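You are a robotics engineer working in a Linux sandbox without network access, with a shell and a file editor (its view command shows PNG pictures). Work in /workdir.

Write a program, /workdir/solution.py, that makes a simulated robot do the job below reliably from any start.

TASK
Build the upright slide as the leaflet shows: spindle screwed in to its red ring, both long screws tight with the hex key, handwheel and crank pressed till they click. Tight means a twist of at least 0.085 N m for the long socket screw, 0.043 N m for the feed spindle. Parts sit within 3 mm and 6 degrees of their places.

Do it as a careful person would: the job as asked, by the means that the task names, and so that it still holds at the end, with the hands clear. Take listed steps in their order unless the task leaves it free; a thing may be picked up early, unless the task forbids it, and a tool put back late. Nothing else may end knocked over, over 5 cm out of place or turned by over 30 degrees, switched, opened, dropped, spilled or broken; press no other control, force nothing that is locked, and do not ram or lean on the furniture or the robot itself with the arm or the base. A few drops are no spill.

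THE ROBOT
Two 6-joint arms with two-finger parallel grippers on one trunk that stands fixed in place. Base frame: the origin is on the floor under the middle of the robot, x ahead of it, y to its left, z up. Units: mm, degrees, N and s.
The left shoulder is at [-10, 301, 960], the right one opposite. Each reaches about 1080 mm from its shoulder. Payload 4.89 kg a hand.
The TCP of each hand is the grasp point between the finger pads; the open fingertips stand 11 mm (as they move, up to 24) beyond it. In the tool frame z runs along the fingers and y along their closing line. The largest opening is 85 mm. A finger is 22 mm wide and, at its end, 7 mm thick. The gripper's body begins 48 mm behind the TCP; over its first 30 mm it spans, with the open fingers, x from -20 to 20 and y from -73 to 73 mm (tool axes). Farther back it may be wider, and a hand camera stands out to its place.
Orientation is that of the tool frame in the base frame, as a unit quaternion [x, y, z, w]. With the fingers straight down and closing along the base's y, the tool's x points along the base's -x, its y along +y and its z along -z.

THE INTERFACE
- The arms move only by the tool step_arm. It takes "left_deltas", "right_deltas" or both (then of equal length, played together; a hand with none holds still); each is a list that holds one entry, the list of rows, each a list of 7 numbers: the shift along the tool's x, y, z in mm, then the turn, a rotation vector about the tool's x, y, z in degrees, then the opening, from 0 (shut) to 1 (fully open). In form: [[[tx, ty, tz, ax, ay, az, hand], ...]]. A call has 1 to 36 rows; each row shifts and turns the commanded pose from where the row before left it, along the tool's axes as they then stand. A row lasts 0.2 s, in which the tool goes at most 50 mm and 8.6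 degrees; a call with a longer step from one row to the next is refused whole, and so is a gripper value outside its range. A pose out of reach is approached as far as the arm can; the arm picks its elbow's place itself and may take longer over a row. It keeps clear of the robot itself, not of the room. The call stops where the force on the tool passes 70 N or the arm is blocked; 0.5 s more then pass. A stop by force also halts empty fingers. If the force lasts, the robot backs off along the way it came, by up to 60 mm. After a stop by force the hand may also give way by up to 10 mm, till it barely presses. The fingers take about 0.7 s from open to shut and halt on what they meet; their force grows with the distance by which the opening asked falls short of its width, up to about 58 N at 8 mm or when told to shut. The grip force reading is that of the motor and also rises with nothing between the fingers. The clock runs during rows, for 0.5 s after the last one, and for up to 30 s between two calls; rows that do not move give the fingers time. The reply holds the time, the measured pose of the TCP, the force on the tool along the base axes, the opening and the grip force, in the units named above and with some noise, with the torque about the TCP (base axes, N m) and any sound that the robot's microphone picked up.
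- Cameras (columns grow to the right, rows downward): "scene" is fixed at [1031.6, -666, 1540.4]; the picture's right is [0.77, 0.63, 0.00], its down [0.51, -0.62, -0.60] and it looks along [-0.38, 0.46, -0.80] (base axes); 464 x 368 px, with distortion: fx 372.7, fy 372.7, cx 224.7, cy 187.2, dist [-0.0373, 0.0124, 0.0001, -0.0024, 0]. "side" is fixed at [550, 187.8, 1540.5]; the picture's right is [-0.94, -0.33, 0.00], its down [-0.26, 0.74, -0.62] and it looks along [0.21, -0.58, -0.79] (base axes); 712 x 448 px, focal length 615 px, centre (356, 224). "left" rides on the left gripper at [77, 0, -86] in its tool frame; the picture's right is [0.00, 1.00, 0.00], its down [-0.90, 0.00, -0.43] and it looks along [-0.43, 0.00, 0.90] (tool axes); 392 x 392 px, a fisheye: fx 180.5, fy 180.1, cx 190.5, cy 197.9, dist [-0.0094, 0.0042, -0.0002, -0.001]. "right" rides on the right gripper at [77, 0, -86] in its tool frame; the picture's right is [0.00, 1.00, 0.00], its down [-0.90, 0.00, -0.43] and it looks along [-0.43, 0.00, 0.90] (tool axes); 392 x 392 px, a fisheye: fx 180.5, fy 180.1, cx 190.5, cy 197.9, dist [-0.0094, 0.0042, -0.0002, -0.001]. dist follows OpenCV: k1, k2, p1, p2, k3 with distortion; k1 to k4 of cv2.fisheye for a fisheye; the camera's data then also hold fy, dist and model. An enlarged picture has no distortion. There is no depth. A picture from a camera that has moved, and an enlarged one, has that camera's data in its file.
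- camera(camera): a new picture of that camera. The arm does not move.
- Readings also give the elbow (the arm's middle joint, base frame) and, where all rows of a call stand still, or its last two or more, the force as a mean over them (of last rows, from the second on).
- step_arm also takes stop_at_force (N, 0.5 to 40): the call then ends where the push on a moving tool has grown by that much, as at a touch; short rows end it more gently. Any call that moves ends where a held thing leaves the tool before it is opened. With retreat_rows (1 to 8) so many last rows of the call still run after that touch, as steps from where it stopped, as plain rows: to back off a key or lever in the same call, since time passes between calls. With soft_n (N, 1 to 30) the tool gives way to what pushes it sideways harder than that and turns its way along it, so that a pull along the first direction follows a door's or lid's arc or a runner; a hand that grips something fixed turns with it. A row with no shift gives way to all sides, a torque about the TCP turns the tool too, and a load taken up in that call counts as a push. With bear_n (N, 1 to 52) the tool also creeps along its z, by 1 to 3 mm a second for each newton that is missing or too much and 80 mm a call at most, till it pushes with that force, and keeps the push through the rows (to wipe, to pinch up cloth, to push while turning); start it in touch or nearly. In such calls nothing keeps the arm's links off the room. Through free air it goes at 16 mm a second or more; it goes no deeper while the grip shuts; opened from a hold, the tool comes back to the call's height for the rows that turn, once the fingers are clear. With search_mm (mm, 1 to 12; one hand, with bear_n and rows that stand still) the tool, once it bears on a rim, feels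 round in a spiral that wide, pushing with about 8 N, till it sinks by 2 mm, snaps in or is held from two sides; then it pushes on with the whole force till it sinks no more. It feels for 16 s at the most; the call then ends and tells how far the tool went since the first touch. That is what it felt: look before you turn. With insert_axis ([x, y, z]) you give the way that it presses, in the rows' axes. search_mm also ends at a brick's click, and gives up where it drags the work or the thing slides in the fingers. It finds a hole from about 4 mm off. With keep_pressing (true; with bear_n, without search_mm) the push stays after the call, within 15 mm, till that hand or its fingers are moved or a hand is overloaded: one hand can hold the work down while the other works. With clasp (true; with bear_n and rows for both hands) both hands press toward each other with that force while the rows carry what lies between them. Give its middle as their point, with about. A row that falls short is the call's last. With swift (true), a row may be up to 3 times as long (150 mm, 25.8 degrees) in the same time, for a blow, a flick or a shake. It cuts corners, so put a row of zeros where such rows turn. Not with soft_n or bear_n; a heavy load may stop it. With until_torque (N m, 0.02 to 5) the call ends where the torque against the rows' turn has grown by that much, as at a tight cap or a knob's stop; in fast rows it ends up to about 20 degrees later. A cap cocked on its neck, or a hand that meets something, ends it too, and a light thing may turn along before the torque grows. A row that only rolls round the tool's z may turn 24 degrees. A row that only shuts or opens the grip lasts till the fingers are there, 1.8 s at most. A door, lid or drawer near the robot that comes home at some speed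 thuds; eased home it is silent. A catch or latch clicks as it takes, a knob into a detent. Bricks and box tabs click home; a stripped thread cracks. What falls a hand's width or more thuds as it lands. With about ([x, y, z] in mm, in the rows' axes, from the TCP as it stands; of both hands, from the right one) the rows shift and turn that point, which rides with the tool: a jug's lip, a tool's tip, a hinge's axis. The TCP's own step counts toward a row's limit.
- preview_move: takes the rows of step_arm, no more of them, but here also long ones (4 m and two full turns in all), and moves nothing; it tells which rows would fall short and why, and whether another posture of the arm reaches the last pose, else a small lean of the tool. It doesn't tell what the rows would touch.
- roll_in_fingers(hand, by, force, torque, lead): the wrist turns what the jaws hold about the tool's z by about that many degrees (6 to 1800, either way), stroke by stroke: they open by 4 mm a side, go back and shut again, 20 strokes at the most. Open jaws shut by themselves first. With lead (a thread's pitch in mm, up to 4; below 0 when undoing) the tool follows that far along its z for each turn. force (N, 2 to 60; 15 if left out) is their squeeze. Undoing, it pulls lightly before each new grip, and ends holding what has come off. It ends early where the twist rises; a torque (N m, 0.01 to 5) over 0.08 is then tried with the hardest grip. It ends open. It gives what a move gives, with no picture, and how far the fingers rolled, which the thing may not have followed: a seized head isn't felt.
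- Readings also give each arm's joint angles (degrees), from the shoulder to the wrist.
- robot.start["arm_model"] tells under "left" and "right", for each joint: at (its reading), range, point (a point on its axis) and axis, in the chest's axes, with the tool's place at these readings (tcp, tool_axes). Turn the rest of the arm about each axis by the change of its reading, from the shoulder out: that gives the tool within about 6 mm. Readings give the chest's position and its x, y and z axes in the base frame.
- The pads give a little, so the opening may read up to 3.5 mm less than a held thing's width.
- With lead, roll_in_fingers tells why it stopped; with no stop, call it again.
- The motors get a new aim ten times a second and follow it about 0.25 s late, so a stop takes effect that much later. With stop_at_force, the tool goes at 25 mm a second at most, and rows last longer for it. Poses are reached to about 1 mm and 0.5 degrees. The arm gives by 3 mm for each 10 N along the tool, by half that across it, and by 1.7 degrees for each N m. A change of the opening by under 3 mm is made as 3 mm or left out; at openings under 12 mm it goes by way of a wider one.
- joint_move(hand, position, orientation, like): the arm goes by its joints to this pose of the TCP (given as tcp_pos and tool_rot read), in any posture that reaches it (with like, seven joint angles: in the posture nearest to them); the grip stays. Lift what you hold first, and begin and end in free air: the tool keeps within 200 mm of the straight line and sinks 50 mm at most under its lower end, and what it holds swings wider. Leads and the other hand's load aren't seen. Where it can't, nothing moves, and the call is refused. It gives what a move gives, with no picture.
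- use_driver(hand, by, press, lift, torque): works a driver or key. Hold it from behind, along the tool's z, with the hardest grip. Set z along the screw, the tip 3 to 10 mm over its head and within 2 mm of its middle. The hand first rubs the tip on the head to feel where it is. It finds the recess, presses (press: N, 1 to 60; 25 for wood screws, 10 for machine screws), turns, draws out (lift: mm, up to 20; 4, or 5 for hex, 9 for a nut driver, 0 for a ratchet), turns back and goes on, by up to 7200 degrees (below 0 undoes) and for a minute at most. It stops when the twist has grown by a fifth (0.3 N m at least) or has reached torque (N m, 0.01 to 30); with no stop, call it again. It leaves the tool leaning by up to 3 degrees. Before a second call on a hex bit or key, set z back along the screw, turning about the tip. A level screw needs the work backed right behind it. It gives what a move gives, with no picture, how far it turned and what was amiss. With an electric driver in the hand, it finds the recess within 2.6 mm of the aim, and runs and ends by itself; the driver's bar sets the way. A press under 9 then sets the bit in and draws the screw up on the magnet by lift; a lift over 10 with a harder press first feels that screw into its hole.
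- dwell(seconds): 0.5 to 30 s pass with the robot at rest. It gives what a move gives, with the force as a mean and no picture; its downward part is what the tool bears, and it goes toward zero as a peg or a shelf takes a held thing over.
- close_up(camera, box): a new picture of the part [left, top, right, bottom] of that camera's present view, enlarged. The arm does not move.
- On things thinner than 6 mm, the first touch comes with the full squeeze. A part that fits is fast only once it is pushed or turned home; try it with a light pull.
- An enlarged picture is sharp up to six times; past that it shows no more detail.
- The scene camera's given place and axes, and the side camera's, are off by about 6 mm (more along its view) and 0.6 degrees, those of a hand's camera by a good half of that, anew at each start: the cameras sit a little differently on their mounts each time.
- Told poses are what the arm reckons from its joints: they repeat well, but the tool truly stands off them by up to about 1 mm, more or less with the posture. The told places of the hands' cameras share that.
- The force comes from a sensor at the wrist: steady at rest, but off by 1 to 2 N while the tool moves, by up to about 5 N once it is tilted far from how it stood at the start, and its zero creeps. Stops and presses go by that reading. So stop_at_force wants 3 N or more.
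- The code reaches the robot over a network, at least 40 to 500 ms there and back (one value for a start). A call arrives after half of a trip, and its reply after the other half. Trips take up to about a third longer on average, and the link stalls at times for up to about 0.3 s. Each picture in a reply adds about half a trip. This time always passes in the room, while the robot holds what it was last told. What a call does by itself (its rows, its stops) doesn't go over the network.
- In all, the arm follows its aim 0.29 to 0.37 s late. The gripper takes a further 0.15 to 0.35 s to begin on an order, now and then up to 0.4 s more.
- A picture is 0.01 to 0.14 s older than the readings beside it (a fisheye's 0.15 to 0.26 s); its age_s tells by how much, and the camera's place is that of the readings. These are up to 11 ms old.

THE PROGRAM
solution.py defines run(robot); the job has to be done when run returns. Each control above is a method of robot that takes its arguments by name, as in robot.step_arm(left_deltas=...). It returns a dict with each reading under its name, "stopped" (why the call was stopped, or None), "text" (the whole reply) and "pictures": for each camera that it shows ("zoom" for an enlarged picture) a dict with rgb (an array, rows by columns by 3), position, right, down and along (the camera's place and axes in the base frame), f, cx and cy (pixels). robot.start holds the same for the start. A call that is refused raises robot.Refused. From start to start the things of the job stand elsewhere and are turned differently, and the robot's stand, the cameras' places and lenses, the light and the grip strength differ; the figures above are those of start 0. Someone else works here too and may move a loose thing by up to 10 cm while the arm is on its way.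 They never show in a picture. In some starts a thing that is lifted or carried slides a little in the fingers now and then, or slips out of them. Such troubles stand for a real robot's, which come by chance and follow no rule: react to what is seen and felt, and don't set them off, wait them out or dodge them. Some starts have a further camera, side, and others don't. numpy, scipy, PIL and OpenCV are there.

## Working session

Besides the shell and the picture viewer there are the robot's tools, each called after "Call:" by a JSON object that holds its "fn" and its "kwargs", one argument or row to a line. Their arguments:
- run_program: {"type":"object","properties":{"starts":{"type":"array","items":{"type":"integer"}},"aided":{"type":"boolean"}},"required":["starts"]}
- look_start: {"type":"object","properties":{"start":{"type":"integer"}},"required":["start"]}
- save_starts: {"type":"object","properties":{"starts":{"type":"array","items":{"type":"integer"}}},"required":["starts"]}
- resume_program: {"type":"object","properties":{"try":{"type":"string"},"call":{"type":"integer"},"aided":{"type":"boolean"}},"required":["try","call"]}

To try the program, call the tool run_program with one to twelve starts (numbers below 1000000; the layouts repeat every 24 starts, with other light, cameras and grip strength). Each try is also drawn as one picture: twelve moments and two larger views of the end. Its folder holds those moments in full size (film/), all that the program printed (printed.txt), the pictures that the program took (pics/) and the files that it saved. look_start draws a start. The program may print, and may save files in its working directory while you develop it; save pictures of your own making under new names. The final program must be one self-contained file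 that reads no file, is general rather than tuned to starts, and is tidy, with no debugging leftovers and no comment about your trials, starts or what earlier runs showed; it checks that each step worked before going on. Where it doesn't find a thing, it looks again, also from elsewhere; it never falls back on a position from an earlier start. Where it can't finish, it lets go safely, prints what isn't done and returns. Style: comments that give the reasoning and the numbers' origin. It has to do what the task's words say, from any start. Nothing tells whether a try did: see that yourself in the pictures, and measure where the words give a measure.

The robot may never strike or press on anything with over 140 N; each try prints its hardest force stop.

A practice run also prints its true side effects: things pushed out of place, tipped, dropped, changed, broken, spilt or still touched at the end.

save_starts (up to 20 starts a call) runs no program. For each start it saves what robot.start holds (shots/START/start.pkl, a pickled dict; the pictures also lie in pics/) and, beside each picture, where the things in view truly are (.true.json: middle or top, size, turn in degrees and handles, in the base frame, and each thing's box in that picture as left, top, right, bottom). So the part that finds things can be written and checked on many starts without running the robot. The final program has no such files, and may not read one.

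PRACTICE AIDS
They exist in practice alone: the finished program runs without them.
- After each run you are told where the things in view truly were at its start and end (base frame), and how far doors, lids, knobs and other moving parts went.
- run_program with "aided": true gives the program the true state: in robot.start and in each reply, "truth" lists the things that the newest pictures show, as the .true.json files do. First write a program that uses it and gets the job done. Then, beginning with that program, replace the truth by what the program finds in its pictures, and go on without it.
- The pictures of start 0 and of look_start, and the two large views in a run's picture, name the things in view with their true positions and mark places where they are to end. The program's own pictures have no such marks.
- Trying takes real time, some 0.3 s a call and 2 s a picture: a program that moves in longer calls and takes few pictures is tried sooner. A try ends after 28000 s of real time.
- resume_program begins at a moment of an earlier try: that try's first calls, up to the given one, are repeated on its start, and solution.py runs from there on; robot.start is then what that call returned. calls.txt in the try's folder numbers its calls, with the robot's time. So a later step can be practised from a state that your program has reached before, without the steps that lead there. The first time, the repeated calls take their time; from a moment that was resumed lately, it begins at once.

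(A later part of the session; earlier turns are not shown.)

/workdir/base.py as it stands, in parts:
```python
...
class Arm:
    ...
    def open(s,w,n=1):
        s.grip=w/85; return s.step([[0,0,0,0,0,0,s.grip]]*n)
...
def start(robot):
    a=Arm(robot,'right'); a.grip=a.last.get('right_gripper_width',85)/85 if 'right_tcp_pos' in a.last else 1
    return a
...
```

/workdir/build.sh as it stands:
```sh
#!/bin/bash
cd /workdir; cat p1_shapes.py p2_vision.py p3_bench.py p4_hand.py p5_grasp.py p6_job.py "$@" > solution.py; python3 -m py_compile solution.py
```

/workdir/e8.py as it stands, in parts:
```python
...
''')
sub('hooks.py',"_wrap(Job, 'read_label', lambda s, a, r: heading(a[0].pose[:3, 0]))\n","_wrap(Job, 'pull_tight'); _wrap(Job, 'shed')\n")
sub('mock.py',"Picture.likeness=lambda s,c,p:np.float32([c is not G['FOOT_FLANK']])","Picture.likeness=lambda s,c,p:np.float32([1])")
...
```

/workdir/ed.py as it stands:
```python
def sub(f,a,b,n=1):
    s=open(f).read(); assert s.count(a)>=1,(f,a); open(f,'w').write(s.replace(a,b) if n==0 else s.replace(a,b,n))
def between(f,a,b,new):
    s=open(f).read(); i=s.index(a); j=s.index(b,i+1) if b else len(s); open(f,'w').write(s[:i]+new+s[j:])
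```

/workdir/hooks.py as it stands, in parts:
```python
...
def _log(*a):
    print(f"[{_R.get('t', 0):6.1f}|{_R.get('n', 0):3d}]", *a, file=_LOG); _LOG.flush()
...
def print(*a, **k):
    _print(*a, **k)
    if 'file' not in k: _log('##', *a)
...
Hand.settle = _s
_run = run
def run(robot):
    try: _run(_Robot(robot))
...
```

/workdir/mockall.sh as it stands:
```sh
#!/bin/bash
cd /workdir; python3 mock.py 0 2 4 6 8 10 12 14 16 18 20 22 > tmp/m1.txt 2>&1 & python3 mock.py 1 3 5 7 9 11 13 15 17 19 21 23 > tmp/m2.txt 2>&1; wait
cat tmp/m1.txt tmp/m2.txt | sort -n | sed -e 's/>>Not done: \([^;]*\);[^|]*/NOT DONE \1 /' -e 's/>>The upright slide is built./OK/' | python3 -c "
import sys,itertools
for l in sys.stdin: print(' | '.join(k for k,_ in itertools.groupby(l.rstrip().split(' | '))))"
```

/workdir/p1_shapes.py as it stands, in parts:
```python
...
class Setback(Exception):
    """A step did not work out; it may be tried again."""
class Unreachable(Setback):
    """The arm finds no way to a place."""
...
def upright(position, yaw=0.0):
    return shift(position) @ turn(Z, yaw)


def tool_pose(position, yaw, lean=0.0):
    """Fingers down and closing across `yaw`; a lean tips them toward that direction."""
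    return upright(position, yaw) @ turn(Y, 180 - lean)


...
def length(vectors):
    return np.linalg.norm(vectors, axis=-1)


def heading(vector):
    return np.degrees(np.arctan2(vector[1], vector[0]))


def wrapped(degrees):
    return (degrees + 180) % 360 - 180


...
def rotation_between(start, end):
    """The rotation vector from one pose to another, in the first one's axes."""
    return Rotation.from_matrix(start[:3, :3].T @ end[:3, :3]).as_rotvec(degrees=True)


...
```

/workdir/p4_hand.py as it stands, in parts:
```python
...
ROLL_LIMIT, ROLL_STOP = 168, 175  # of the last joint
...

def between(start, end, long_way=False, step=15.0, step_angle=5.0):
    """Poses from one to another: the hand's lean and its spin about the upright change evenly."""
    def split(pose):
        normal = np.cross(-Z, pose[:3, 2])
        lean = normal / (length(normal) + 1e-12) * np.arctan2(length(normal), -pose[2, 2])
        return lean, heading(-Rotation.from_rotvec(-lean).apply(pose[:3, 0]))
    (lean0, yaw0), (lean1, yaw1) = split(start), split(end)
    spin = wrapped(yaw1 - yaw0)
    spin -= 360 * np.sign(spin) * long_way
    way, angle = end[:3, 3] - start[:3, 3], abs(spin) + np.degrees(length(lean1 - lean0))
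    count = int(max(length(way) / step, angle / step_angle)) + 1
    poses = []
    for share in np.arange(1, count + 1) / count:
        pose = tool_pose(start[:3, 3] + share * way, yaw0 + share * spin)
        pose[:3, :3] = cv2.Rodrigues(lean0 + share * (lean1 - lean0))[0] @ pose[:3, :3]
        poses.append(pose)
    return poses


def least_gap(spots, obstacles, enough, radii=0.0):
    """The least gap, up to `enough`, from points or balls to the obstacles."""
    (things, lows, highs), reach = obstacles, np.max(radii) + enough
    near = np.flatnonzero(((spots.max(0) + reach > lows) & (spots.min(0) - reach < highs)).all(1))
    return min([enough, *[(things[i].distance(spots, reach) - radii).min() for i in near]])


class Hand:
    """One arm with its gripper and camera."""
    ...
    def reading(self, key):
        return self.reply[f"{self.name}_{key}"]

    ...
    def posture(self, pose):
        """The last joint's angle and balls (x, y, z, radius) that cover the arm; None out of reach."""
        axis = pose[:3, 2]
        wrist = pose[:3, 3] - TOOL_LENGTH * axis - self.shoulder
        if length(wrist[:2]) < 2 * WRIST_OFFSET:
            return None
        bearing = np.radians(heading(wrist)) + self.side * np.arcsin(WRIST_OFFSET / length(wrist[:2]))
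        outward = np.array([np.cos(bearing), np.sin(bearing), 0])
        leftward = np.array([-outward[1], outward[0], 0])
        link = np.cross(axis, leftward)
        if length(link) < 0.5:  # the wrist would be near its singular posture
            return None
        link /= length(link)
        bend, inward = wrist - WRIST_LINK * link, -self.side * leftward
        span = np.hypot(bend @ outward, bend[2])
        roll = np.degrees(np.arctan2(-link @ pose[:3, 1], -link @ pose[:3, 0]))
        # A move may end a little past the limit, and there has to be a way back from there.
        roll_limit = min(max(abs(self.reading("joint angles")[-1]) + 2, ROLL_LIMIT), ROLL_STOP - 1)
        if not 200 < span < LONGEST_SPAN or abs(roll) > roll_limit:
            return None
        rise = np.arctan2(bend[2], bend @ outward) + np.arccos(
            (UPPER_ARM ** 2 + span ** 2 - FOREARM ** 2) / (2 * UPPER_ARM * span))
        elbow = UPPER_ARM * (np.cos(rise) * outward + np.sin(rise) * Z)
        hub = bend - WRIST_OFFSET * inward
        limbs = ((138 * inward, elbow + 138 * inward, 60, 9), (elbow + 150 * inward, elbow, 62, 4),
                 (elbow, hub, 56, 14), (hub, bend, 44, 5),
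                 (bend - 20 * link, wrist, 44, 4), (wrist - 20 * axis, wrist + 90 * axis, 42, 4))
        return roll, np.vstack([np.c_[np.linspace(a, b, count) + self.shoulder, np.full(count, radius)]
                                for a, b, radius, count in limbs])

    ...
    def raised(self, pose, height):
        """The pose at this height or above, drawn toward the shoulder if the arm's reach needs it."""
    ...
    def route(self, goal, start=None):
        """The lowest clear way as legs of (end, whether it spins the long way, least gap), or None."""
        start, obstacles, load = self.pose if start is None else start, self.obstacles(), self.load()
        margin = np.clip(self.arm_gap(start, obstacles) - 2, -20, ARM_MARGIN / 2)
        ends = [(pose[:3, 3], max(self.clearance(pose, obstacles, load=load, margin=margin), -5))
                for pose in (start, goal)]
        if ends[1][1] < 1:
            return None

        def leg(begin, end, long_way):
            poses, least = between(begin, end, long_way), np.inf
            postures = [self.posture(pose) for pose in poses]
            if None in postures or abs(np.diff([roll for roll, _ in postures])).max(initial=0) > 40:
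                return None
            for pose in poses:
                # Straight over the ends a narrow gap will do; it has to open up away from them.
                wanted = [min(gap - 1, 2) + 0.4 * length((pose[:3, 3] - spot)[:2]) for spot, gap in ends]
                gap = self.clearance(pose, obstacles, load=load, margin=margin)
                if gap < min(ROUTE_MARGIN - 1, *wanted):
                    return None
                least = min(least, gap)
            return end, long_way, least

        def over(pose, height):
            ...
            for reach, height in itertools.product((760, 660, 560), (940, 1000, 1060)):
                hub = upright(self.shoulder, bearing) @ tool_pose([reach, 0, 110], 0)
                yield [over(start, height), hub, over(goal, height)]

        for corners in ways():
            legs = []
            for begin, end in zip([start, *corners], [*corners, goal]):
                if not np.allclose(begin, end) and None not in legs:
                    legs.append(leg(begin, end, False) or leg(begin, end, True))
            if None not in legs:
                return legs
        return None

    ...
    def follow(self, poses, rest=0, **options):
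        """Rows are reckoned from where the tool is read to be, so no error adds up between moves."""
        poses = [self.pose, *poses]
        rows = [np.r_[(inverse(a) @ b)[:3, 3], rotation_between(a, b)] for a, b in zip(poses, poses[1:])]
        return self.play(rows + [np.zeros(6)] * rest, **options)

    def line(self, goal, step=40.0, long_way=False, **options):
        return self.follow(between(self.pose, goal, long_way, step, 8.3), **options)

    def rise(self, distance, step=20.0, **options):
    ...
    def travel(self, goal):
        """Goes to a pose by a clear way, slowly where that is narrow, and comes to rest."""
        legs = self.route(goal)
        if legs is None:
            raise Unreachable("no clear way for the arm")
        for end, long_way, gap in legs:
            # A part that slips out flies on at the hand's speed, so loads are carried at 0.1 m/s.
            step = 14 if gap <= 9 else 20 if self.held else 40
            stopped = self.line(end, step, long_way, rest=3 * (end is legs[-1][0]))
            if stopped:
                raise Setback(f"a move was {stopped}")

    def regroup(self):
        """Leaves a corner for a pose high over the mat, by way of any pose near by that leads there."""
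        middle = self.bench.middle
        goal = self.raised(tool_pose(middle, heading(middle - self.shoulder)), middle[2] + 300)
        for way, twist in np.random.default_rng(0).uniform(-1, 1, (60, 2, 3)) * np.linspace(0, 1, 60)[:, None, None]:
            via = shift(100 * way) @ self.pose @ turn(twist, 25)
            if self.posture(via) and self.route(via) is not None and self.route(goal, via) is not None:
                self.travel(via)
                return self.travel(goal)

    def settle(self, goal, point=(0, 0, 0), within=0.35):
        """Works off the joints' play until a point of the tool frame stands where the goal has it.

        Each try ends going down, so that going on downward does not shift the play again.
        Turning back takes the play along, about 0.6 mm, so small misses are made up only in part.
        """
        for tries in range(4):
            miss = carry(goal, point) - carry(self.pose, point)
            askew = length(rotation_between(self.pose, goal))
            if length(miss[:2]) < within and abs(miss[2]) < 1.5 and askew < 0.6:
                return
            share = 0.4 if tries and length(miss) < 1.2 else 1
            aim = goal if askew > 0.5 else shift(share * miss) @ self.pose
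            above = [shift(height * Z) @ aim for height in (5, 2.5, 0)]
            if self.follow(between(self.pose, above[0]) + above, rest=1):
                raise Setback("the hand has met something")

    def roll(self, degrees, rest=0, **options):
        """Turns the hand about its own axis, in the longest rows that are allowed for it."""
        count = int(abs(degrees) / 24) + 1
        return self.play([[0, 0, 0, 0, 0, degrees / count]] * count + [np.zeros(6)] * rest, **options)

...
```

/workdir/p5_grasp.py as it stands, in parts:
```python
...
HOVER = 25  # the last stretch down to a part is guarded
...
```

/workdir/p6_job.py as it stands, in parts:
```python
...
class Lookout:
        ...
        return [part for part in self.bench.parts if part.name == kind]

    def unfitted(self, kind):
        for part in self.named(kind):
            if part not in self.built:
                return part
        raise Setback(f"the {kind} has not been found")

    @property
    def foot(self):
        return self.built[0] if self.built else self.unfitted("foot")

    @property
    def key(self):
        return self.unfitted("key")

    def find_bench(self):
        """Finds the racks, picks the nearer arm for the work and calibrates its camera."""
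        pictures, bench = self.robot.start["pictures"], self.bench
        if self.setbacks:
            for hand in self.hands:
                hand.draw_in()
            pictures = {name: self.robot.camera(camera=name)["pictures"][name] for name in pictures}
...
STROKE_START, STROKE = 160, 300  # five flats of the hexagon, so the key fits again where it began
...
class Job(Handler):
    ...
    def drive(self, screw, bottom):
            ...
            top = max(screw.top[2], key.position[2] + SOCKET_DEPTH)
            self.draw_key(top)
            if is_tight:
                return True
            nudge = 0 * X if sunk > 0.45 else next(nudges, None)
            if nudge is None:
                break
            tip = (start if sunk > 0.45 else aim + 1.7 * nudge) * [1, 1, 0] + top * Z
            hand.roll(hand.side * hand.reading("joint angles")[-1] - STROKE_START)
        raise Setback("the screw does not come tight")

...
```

```bash
cd /workdir; grep -n "line to\|pick\|relocate\|step_arm {}" runs/052_start224/log.txt | cut -c1-330 | tail -30; grep -n "pick\|survey\|relocate" runs/051_start224/log.txt | cut -c1-400
```

```text
38:[ 120.0| 61] pick ('column', '[784.2  -89.44 849.91] z[ 0. -0. -1.] yaw 140', 28, 'w', 14.0, 'hold', '[ -0.22   0.   103.92] z[ 0. -0. -1.] yaw 50') cpu 0.0
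55:[ 161.1| 86] pick ('column', '[829.69 -89.66 849.91] z[-0.  0. -1.] yaw -20', 28, 'w', 13.1, 'hold', '[ -0.25  -0.   104.02] z[-0.  0. -1.] yaw -110') cpu 0.0
72:[ 214.5|116] pick ('buffer ring', '[973.94  37.85 767.92] z[ 0.29  0.5  -0.82] yaw 60', 38, 'w', 23.9, 'hold', '[10.43 -0.   24.68] z[-0.57  0.   -0.82] yaw 65') cpu 0.2
77:[ 233.0|125] relocate ('buffer ring', array([ 744.39, -154.62,  745.68])) cpu 2.0
82:[ 250.2|136] pick ('buffer ring', '[ 744.42 -153.42  765.72] z[ 0.  0. -1.] yaw 60', 38, 'w', 23.9, 'hold', '[-0.08 -0.   23.82] z[ 0.   -0.01 -1.  ] yaw 60') cpu 0.0
91:[ 268.9|147]    line to [ 759.4  -339.9   857.79] z[-0.02 -0.   -1.  ] yaw -10 (1.6,) posture -5.997610346720091 -> at [ 758.8 -339.8  858.3] z[-0.01 -0.   -1.  ] yaw -10 [-4.4, 37.0, 0.0, 83.2, 119.4, 90.3, 6.0] 
113:[ 272.6|148]    line to [ 759.27 -340.1   835.19] z[-0.01 -0.   -1.  ] yaw -10 (1.6,) posture -5.980707571414466 -> at [ 759.6 -340.3  835.4] z[-0.02 -0.   -1.  ] yaw -10 [-4.4, 38.7, 0.0, 84.1, 121.9, 90.3, 5.9] 
135:[ 276.3|149]    line to [ 759.31 -340.1   812.29] z[-0.02 -0.   -1.  ] yaw -10 (1.6,) posture -5.980411276700793 -> at [ 759.9 -340.4  812.8] z[-0.01 -0.   -1.  ] yaw -10 [-4.4, 40.5, 0.0, 84.9, 124.5, 90.3, 5.9] 
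157:[ 280.8|152]    line to [ 760.31 -340.27  840.9 ] z[-0.01 -0.   -1.  ] yaw -10 () posture -5.973290081262469 -> at [ 759.6 -340.8  840.8] z[-0.01 -0.   -1.  ] yaw -10 [-4.4, 38.3, 0.0, 83.9, 121.4, 90.3, 5.9] 
178:[ 282.5|153]    line to [ 759.6 -340.8  890.8] z[-0.01 -0.   -1.  ] yaw -10 (14, False) posture -5.925145108320854 -> at [ 759.8 -340.4  891.3] z[-0.01 -0.   -1.  ] yaw -10 [-4.4, 35.0, 0.0, 81.3, 115.4, 90.3, 5.9] 
199:[ 284.4|154]    line to [ 862.39 -349.33  919.03] z[-0.01 -0.   -1.  ] yaw -10 (40, False) posture -5.8812241787318795 -> at [ 862.4 -348.9  918.4] z[-0.01 -0.   -1.  ] yaw -10 [-4.4, 47.8, 0.0, 54.4, 101.4, 90.3, 5.9] 
224:[ 286.2|156]    line to [ 969.23 -401.74  814.1 ] z[-0.01 -0.   -1.  ] yaw -10 (40, False) posture -3.1008477956020726 -> at [ 968.8 -400.4  814.7] z[-0.02 -0.   -1.  ] yaw -10 [-7.2, 75.4, 0.0, 15.9, 90.4, 90.3, 3.1] 
245:[ 287.7|157]    line to [ 969.23 -401.74  813.28] z[-0.01 -0.   -1.  ] yaw -10 (40, False) posture -3.1008477956020726 -> at [ 969.7 -402.   812.5] z[-0.01 -0.   -1.  ] yaw -10 [-7.3, 75.7, 0.0, 15.6, 90.5, 90.3, 3.1] 
29:[  89.3| 51] survey [('foot', [783.0, -336.0, 753.0]), ('table', [994.0, -192.0, 763.0]), ('handwheel', [890.0, -213.0, 750.0]), ('head plate', [789.0, -211.0, 750.0]), ('collar', [919.0, -328.0, 748.0]), ('crank', [741.0, 37.0, 748.0]), ('buffer ring', [912.0, -388.0, 746.0]), ('buffer ring', [976.0, 45.0, 746.0]), ('thrust ring', [917.0, -440.0, 745.0])] cpu 21.9
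38:[ 130.9| 63] pick ('column', '[784.23 -89.7  849.81] z[ 0.  0. -1.] yaw 140', 28, 'w', 14.0, 'hold', '[ -0.02  -0.   103.81] z[ 0. -0. -1.] yaw 50') cpu 0.0
55:[ 178.3| 92] pick ('column', '[830.11 -89.45 849.81] z[-0.01 -0.   -1.  ] yaw -20', 28, 'w', 13.1, 'hold', '[ -0.56  -0.   104.51] z[ 0.    0.01 -1.  ] yaw -110') cpu 0.0
72:[ 228.0|124] pick ('buffer ring', '[ 912.79 -389.98  765.63] z[ 0.  0. -1.] yaw 40', 38, 'w', 23.9, 'hold', '[ 0.03  0.   23.21] z[ 0. -0. -1.] yaw 40') cpu 0.0
90:[ 290.9|159] pick RAISED the fingers did not close on the buffer ring
91:[ 290.9|159] relocate RAISED the fingers did not close on the buffer ring
```

```bash
cd /workdir; cat > solution.py <<'EOF'
def run(robot):
    print("\n".join(l for l in robot.start["text"].split("\n") if not l.startswith(("left", "chest"))))
EOF
```

```text
(no output)
```

Call:
{"fn": "resume_program", "kwargs": {
  "try": "051_start224",
  "call": 150
}}

```text
start 224: the program ran to its end; ended at 274 s after 0 calls; force stops 0; side effects: none; picture: runs/053_start224/film.png
truly, at the start (base frame, mm): slide foot middle [784.0, -338.0, 751.0], turned 5.0 degrees; guide column middle [785.0, -90.0, 794.0], turned -90.0 degrees; red buffer ring middle [913.0, -390.0, 744.0], turned -161.0 degrees; guide column middle [830.0, -90.0, 794.0], turned -90.0 degrees; red buffer ring middle [977.0, 44.0, 744.0], turned 112.0 degrees; slide table middle [995.0, -193.0, 761.0], turned -101.0 degrees; thrust ring middle [917.0, -442.0, 743.0], turned 60.0 degrees; head plate middle [789.0, -213.0, 748.0], turned -145.0 degrees; graduated collar middle [919.0, -328.0, 746.0], turned -165.0 degrees; long socket screw middle [784.0, -22.0, 806.0], turned -90.0 degrees; long socket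 screw middle [820.0, -22.0, 806.0], turned -90.0 degrees; feed spindle middle [875.0, -90.0, 786.0], turned -90.0 degrees; slide handwheel middle [891.0, -215.0, 748.0], turned 179.0 degrees; crank handle middle [742.0, 36.0, 746.0], turned -22.0 degrees; door middle [150.0, -606.0, 999.0], turned to 0.0 degrees (shut 0.0, open 100.0); stepped shaft middle [780.0, 90.0, 774.0], turned -90.0 degrees
truly, at the end (base frame, mm): slide foot middle [784.0, -338.0, 751.0], turned 5.0 degrees; guide column middle [760.0, -340.0, 802.0], turned 126.0 degrees; red buffer ring middle [760.0, -340.0, 766.0], turned 157.0 degrees; guide column middle [808.0, -336.0, 802.0], turned -70.0 degrees; red buffer ring middle [977.0, 44.0, 744.0], turned 112.0 degrees; slide table middle [995.0, -193.0, 761.0], turned -101.0 degrees; thrust ring middle [917.0, -442.0, 743.0], turned 60.0 degrees; head plate middle [789.0, -213.0, 748.0], turned -145.0 degrees; graduated collar middle [919.0, -328.0, 746.0], turned -165.0 degrees; long socket screw middle [784.0, -22.0, 806.0], turned -90.0 degrees; long socket screw middle [820.0, -22.0, 806.0], turned -90.0 degrees; feed spindle middle [875.0, -90.0, 786.0], turned -90.0 degrees; slide handwheel middle [891.0, -215.0, 748.0], turned 179.0 degrees; crank handle middle [742.0, 36.0, 746.0], turned -22.0 degrees; red cross screwdriver middle [999.0, 140.0, 797.0], turned -90.0 degrees; cover screw middle [920.0, 90.0, 761.0], turned -90.0 degrees
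truly, parts that move: door turns from 0 (shut) to 100 (open) degrees: 0 at the start, 0 to 0 on the way, 0 at the end
time: 274.2
right_tcp_pos: [977.1, 40.0, 857.8]
right_tool_rot: [0.921, 0.199, 0.224, -0.249]
right_ft_force: [1.1, -1.3, 1.1]
right_torque: [0.01, 0.2, 0.15]
right_gripper_width: 32.9
right_grasp_force: 0.0
right_joint angles: [12.7, 78.2, 0.0, 19.1, 126.1, 62.2, 175.5]
right_elbow: [464.0, -322.1, 1046.9]
right hand out of reach, approached as far as the arm can: row 5 (row 5: joint 6 at its end (1 is at the shoulder); short by 0.0 mm and 4.0 degrees)
right joints allow a turn about the tool's z of: [0.0, -350.0]
```

```bash
cd /workdir; cat > e27.py <<'EOF'
from ed import *
f='p4_hand.py'
between(f,'def between(start, end','def least_gap','''def lean_and_yaw(pose):
    """A tool's pose as a lean (a rotation vector in radians) that follows a spin about the upright."""
    normal = np.cross(-Z, pose[:3, 2])
    lean = normal / (length(normal) + 1e-12) * np.arctan2(length(normal), -pose[2, 2])
    return lean, heading(-Rotation.from_rotvec(-lean).apply(pose[:3, 0]))


def between(start, end, spin=0.0, step=15.0, step_angle=5.0):
    """Poses from one to another, with lean and yaw changing evenly; the yaw by as near `spin` as may be."""
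    (lean0, yaw0), (lean1, yaw1) = lean_and_yaw(start), lean_and_yaw(end)
    spin += wrapped(yaw1 - yaw0 - spin)
    way, angle = end[:3, 3] - start[:3, 3], abs(spin) + np.degrees(length(lean1 - lean0))
    count = int(max(length(way) / step, angle / step_angle)) + 1
    poses = []
    for share in np.arange(1, count + 1) / count:
        pose = tool_pose(start[:3, 3] + share * way, yaw0 + share * spin)
        pose[:3, :3] = cv2.Rodrigues(lean0 + share * (lean1 - lean0))[0] @ pose[:3, :3]
        poses.append(pose)
    return poses


''')
sub(f,'as legs of (end, whether it spins the long way, least gap), or None','as legs of (end, spin, least gap), or None')
sub(f,'''        def leg(begin, end, long_way):
            poses, least = between(begin, end, long_way), np.inf
''','''        def leg(begin, end, spin):
            poses, least = between(begin, end, spin), np.inf
''')
sub(f,'            return end, long_way, least\n','            return end, spin, least\n')
sub(f,'''                    legs.append(leg(begin, end, False) or leg(begin, end, True))
''','''                    spin = wrapped(lean_and_yaw(end)[1] - lean_and_yaw(begin)[1])
                    legs.append(leg(begin, end, spin) or leg(begin, end, spin - 360 * np.sign(spin)))
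''')
sub(f,'''    def line(self, goal, step=40.0, long_way=False, **options):
        return self.follow(between(self.pose, goal, long_way, step, 8.3), **options)
''','''    def line(self, goal, step=40.0, spin=0.0, **options):
        return self.follow(between(self.pose, goal, spin, step, 8.3), **options)

    def confirm(self, goal):
        """A move that ends at the limit of a joint does not count as stopped, so the pose has to tell."""
        if length((goal - self.pose)[:3, 3]) > 8 or length(rotation_between(self.pose, goal)) > 4:
            raise Unreachable("the arm has fallen short")
''')
sub(f,'for end, long_way, gap in legs:','for end, spin, gap in legs:')
sub(f,'''self.line(end, step, long_way, rest=3 * (end is legs[-1][0]))
            if stopped:
                raise Setback(f"a move was {stopped}")
''','''self.line(end, step, spin, rest=3 * (end is legs[-1][0]))
            if stopped:
                raise Setback(f"a move was {stopped}")
            self.confirm(end)
''')
sub(f,'''        middle = self.bench.middle
        goal = self.raised(tool_pose(middle''','''        if abs(self.wrist_roll) > ROLL_LIMIT:
            self.roll(self.wrist_roll - np.sign(self.wrist_roll) * (ROLL_LIMIT - 2))
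        middle = self.bench.middle
        goal = self.raised(tool_pose(middle''')
sub(f,'''                self.travel(via)
                return self.travel(goal)
''','''                self.travel(via)
                return self.travel(goal)
        # The hand is thought to be in touch with something, so it feels its way up and back.
        self.line(self.raised(self.pose, self.pose[2, 3] + HOVER), step=4, stop_at_force=8)
''')
sub(f,'''                raise Setback("the hand has met something")
''','''                raise Setback("the hand has met something")
            self.confirm(goal)
''')
sub(f,'''    @property
    def slide(self):''','''    @property
    def wrist_roll(self):
        """The last joint's angle; it falls as the hand rolls about the tool's z."""
        return self.side * self.reading("joint angles")[-1]

    @property
    def slide(self):''')
sub(f,'abs(self.reading("joint angles")[-1]) + 2','abs(self.wrist_roll) + 2')
f='p6_job.py'
sub(f,'hand.roll(hand.side * hand.reading("joint angles")[-1] - STROKE_START)','hand.roll(hand.wrist_roll - STROKE_START)')
EOF
python3 e27.py; ./build.sh; grep -n "long_way" *.py | grep -v "^e[0-9]\|^bak\|^solution"; cat > chk_settle.py <<'EOF'
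import re,glob,sys,numpy as np
worst=[]
for f in glob.glob('runs/05[01]*/log.txt')+glob.glob('runs/04[3]*/log.txt'):
    for l in open(f):
        if '  settle' in l:
            parts=re.findall(r'\[([^\[\]|]*)\] ([\d.]+)',l)
            for v,a in parts[1:]:
                worst.append((np.linalg.norm([float(x) for x in v.split()]),float(a),f,l[:12]))
print(sorted(worst)[-8:]); print(sorted(worst,key=lambda w:w[1])[-8:])
EOF
python3 chk_settle.py
```

```text
[(np.float64(1.7216852209390658), 0.46, 'runs/051_start222/log.txt', '[1015.1|409]'), (np.float64(2.0023486209948556), 0.35, 'runs/051_start216/log.txt', '[1029.0|489]'), (np.float64(2.0278313539345425), 0.41, 'runs/051_start222/log.txt', '[1015.1|409]'), (np.float64(2.4572545655670273), 0.41, 'runs/051_start222/log.txt', '[1015.1|409]'), (np.float64(64.14889710665335), 143.91, 'runs/051_start224/log.txt', '[ 279.8|156]'), (np.float64(64.1699228611037), 143.91, 'runs/051_start224/log.txt', '[ 279.8|156]'), (np.float64(64.21866551089332), 143.7, 'runs/051_start224/log.txt', '[ 279.8|156]'), (np.float64(64.29380218963567), 144.35, 'runs/051_start224/log.txt', '[ 279.8|156]')]
[(np.float64(0.33778691508109077), 0.66, 'runs/051_start226/log.txt', '[ 922.5|378]'), (np.float64(0.4830113870293329), 0.7, 'runs/051_start225/log.txt', '[1373.4|617]'), (np.float64(0.806225774829855), 0.72, 'runs/051_start219/log.txt', '[1097.8|473]'), (np.float64(0.38704004960727256), 0.75, 'runs/051_start218/log.txt', '[1164.5|521]'), (np.float64(64.21866551089332), 143.7, 'runs/051_start224/log.txt', '[ 279.8|156]'), (np.float64(64.14889710665335), 143.91, 'runs/051_start224/log.txt', '[ 279.8|156]'), (np.float64(64.1699228611037), 143.91, 'runs/051_start224/log.txt', '[ 279.8|156]'), (np.float64(64.29380218963567), 144.35, 'runs/051_start224/log.txt',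 '[ 279.8|156]')]
```

```bash
cd /workdir; grep -h "roll_in_fingers" runs/051_start21[6-9]/log.txt | cut -c1-520; grep -h -B8 "pull_tight" runs/051_start217/log.txt | cut -c1-250 | head -40
```

```text
[ 442.5|217]     roll_in_fingers {'by': 1800, 'force': 20, 'torque': 0.1, 'lead': 1.5} [835.9, -301.6, 892.8] F [-0.6, 0.0, 0.3] T [-0.02, -0.08, 0.04] w 15.7  fingers rolled: 1040.0 strokes: 7
[ 503.8|218]     roll_in_fingers {'by': 1800, 'force': 20, 'torque': 0.1, 'lead': 1.5} [836.6, -301.6, 889.1] F [-0.7, 0.2, 0.6] T [-0.05, -0.1, 0.01] w 15.7  fingers rolled: 900.0 strokes: 6
[ 538.4|219]     roll_in_fingers {'by': 1800, 'force': 20, 'torque': 0.1, 'lead': 1.5} [836.6, -301.9, 888.3] F [-0.6, -0.1, 0.3] T [0.0, -0.09, 0.04] w 15.7 the twist at the wrist rose to the torque asked for fingers rolled: 221.0 strokes: 4
[ 457.2|211]     roll_in_fingers {'by': 1800, 'force': 20, 'torque': 0.1, 'lead': 1.5} [874.6, -284.6, 892.7] F [-0.6, 0.4, 0.2] T [-0.04, -0.07, 0.0] w 15.5  fingers rolled: 1040.0 strokes: 7
[ 518.0|212]     roll_in_fingers {'by': 1800, 'force': 20, 'torque': 0.1, 'lead': 1.5} [875.2, -285.3, 889.3] F [-0.1, 0.4, -0.1] T [-0.03, -0.01, 0.01] w 15.5  fingers rolled: 900.0 strokes: 6
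[ 552.5|213]     roll_in_fingers {'by': 1800, 'force': 20, 'torque': 0.1, 'lead': 1.5} [875.3, -285.5, 888.3] F [-0.2, 0.0, -0.1] T [0.03, -0.03, 0.0] w 15.5 the twist at the wrist rose to the torque asked for fingers rolled: 209.0 strokes: 4
[ 459.8|212]     roll_in_fingers {'by': 1800, 'force': 20, 'torque': 0.1, 'lead': 1.5} [797.3, -269.9, 892.0] F [-0.6, 0.5, 0.1] T [-0.05, -0.1, 0.03] w 15.6  fingers rolled: 1050.0 strokes: 7
[ 520.7|213]     roll_in_fingers {'by': 1800, 'force': 20, 'torque': 0.1, 'lead': 1.5} [797.2, -270.0, 889.6] F [0.1, 0.7, 0.6] T [-0.09, 0.01, 0.02] w 15.6  fingers rolled: 900.0 strokes: 6
[ 554.6|214]     roll_in_fingers {'by': 1800, 'force': 20, 'torque': 0.1, 'lead': 1.5} [798.0, -270.1, 888.5] F [-0.1, 0.6, 0.6] T [-0.09, -0.04, 0.03] w 15.6 the twist at the wrist rose to the torque asked for fingers rolled: 208.0 strokes: 4
[ 475.2|214]     roll_in_fingers {'by': 1800, 'force': 20, 'torque': 0.1, 'lead': 1.5} [829.6, -308.5, 891.9] F [0.2, -0.4, 0.3] T [0.05, 0.05, 0.0] w 15.7  fingers rolled: 1050.0 strokes: 7
[ 537.9|215]     roll_in_fingers {'by': 1800, 'force': 20, 'torque': 0.1, 'lead': 1.5} [830.5, -309.0, 888.5] F [0.4, -0.3, 0.5] T [0.04, 0.08, 0.01] w 15.7  fingers rolled: 900.0 strokes: 6
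[ 573.5|216]     roll_in_fingers {'by': 1800, 'force': 20, 'torque': 0.1, 'lead': 1.5} [830.2, -308.5, 887.4] F [0.6, -0.1, 0.5] T [0.01, 0.1, 0.0] w 15.7 the twist at the wrist rose to the torque asked for fingers rolled: 218.0 strokes: 4
[ 979.5|426]     step_arm {'about': [-0.7974363028574203, -0.2064158796946458, 96.11927373529329], 'bear_n': 6, 'soft_n': 2, 'until_torque': 0.105} [861.3, -265.2, 963.7] F [-1.2, 0.8, 4.0] T [-0.11, -0.04, 0.01] w 67.5 
[ 980.6|428]   match74 seat key q0.90 [0.09] [ 861.04 -265.44  876.09] 
[ 980.6|428] measure_hold (True, '[-0.8  -0.21 96.21] z[ 0.01  0.   -1.  ] yaw 90') cpu 0.1
[ 986.1|430]   settle [-0.34 -0.42 -0.46] 0.12 [-0.24 -0.32 -0.56] 0.15
[ 988.4|431]     step_arm {'stop_at_force': 4, 'soft_n': 1.5} [861.8, -265.4, 963.9] F [-0.2, 0.1, 0.9] T [-0.06, -0.12, 0.01] w 67.5 stopped in row 9 (right hand): the force on the tool changed by as muc
[ 991.9|432]     step_arm {'about': [-0.7974363028573634, -0.2064158796947595, 96.20704385835631], 'bear_n': 6, 'soft_n': 2, 'until_torque': 0.105} [861.0, -264.6, 963.0] F [-1.0, -1.0, 0.1] T [0.06, -0.12, -0.14] w 67.5 stopped in row 13 (right hand
[ 991.9|433]   match75 seat key q0.80 [0.04] [ 860.99 -265.53  866.75] 
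[ 991.9|433] measure_hold (True, '[-0.8  -0.21 96.25] z[ 0.01  0.   -1.  ] yaw 90') cpu 0.1
[ 997.8|437] pull_tight True cpu 0.2
--
[1091.3|483]     step_arm {'about': [-1.0120814712802257, -0.13789094174262573, 96.2537385040348], 'bear_n': 6, 'soft_n': 2, 'until_torque': 0.105} [888.4, -304.7, 963.7] F [-0.6, 0.5, 4.3] T [-0.09, -0.08, 0.0] w 67.5 
[1092.5|485]   match86 seat key q0.86 [0.01] [ 887.22 -306.01  875.85] 
[1092.5|485] measure_hold (True, '[-1.01 -0.14 96.26] z[ 0.01  0.   -1.  ] yaw 90') cpu 0.1
[1099.7|488]   settle [ 0.07 -1.42 -0.51] 0.58 [-0.25  0.5   0.2 ] 0.41 [-0.25  0.4  -0.1 ] 0.41
[1102.0|489]     step_arm {'stop_at_force': 4, 'soft_n': 1.5} [888.7, -306.4, 963.9] F [0.4, 0.2, 1.9] T [-0.07, 0.01, 0.01] w 67.5 stopped in row 9 (right hand): the force on the tool changed by as muc
[1105.4|490]     step_arm {'about': [-1.012081471280169, -0.13789094174251204, 96.26163375626243], 'bear_n': 6, 'soft_n': 2, 'until_torque': 0.105} [888.2, -305.3, 963.0] F [-1.3, 0.3, 0.4] T [-0.04, -0.2, -0.2] w 67.5 stopped in row 13 (right hand):
[1105.4|491]   match87 seat key q0.85 [0.] [ 887.47 -306.08  866.73] 
[1105.4|491] measure_hold (True, '[-1.01 -0.14 96.26] z[ 0.01  0.   -1.  ] yaw 90') cpu 0.1
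[1111.3|495] pull_tight True cpu 0.2
```

```bash
cd /workdir; python3 - <<'EOF'
from ed import *
sub('hooks.py',"_run = run\n","""_confirm = Hand.confirm
def _c(s, goal):
    d, a = length((goal - s.pose)[:3, 3]), length(rotation_between(s.pose, goal))
    if d > 3.5 or a > 1.8: _log(f'  confirm {d:.1f} mm {a:.1f} deg')
    _confirm(s, goal)
Hand.confirm = _c
_run = run
""")
EOF
./build.sh; (time ./mockall.sh) 2>&1 | cut -c1-250; ./build.sh hooks.py
```

```text
0 | L0 | OK | 433 calls 94 pics 1130s cpu 21
1 | L1 | move table 15 | OK | 455 calls 96 pics 1198s cpu 23
2 | L2 | move crank 0 | OK | 451 calls 96 pics 1196s cpu 20
3 | L3 | move head plate 25 | stand key [91. 68.  4.] | move crank 15 | OK | 519 calls 108 pics 1313s cpu 31
4 | L4 | move buffer ring 25 | OK | 454 calls 96 pics 1194s cpu 19
5 | L5 | move crank 0 | OK | 448 calls 96 pics 1154s cpu 18
6 | L6 | move collar 25 | OK | 451 calls 96 pics 1172s cpu 19
7 | L7 | move foot 0 | OK | 451 calls 96 pics 1177s cpu 19
8 | L8 | move buffer ring 35 | move table 35 | OK | 463 calls 98 pics 1227s cpu 19
9 | L9 | move table 0 | move foot 0 | move crank 25 | OK | 494 calls 101 pics 1233s cpu 42
10 | L10 | move crank 0 | OK | 444 calls 96 pics 1130s cpu 20
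11 | L11 | move foot 0 | move collar 25 | move buffer ring 25 | OK | 497 calls 100 pics 1267s cpu 21
12 | L12 | move foot 0 | move buffer ring 25 | stand key [ 121. -374.    0.] | move thrust ring 25 | move head plate 15 | OK | 552 calls 112 pics 1395s cpu 40
13 | L13 | OK | 429 calls 94 pics 1119s cpu 17
14 | L14 | OK | 429 calls 94 pics 1115s cpu 16
15 | L15 | move foot 0 | move head plate 15 | move crank 55 | stand key [ -37. -280.    0.] | move thrust ring 15 | OK | 559 calls 112 pics 1400s cpu 40
16 | L16 | move crank 0 | OK | 449 calls 96 pics 1152s cpu 18
17 | L17 | move foot 0 | move crank 15 | OK | 471 calls 99 pics 1197s cpu 20
18 | L18 | move crank 35 | move table 45 | move head plate 35 | OK | 494 calls 101 pics 1301s cpu 23
19 | L19 | move head plate 35 | move crank 25 | OK | 461 calls 98 pics 1196s cpu 18
20 | L20 | move crank 0 | OK | 446 calls 96 pics 1144s cpu 19
21 | L21 | move foot 15 | stand key [91. 68.  4.] | move collar 0 | move crank 0 | OK | 538 calls 110 pics 1332s cpu 85
22 | L22 | move crank 0 | OK | 450 calls 96 pics 1147s cpu 18
23 | L23 | move head plate 25 | move crank 0 | OK | 463 calls 98 pics 1179s cpu 20

real	5m54.713s
user	9m59.293s
sys	0m1.712s
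```

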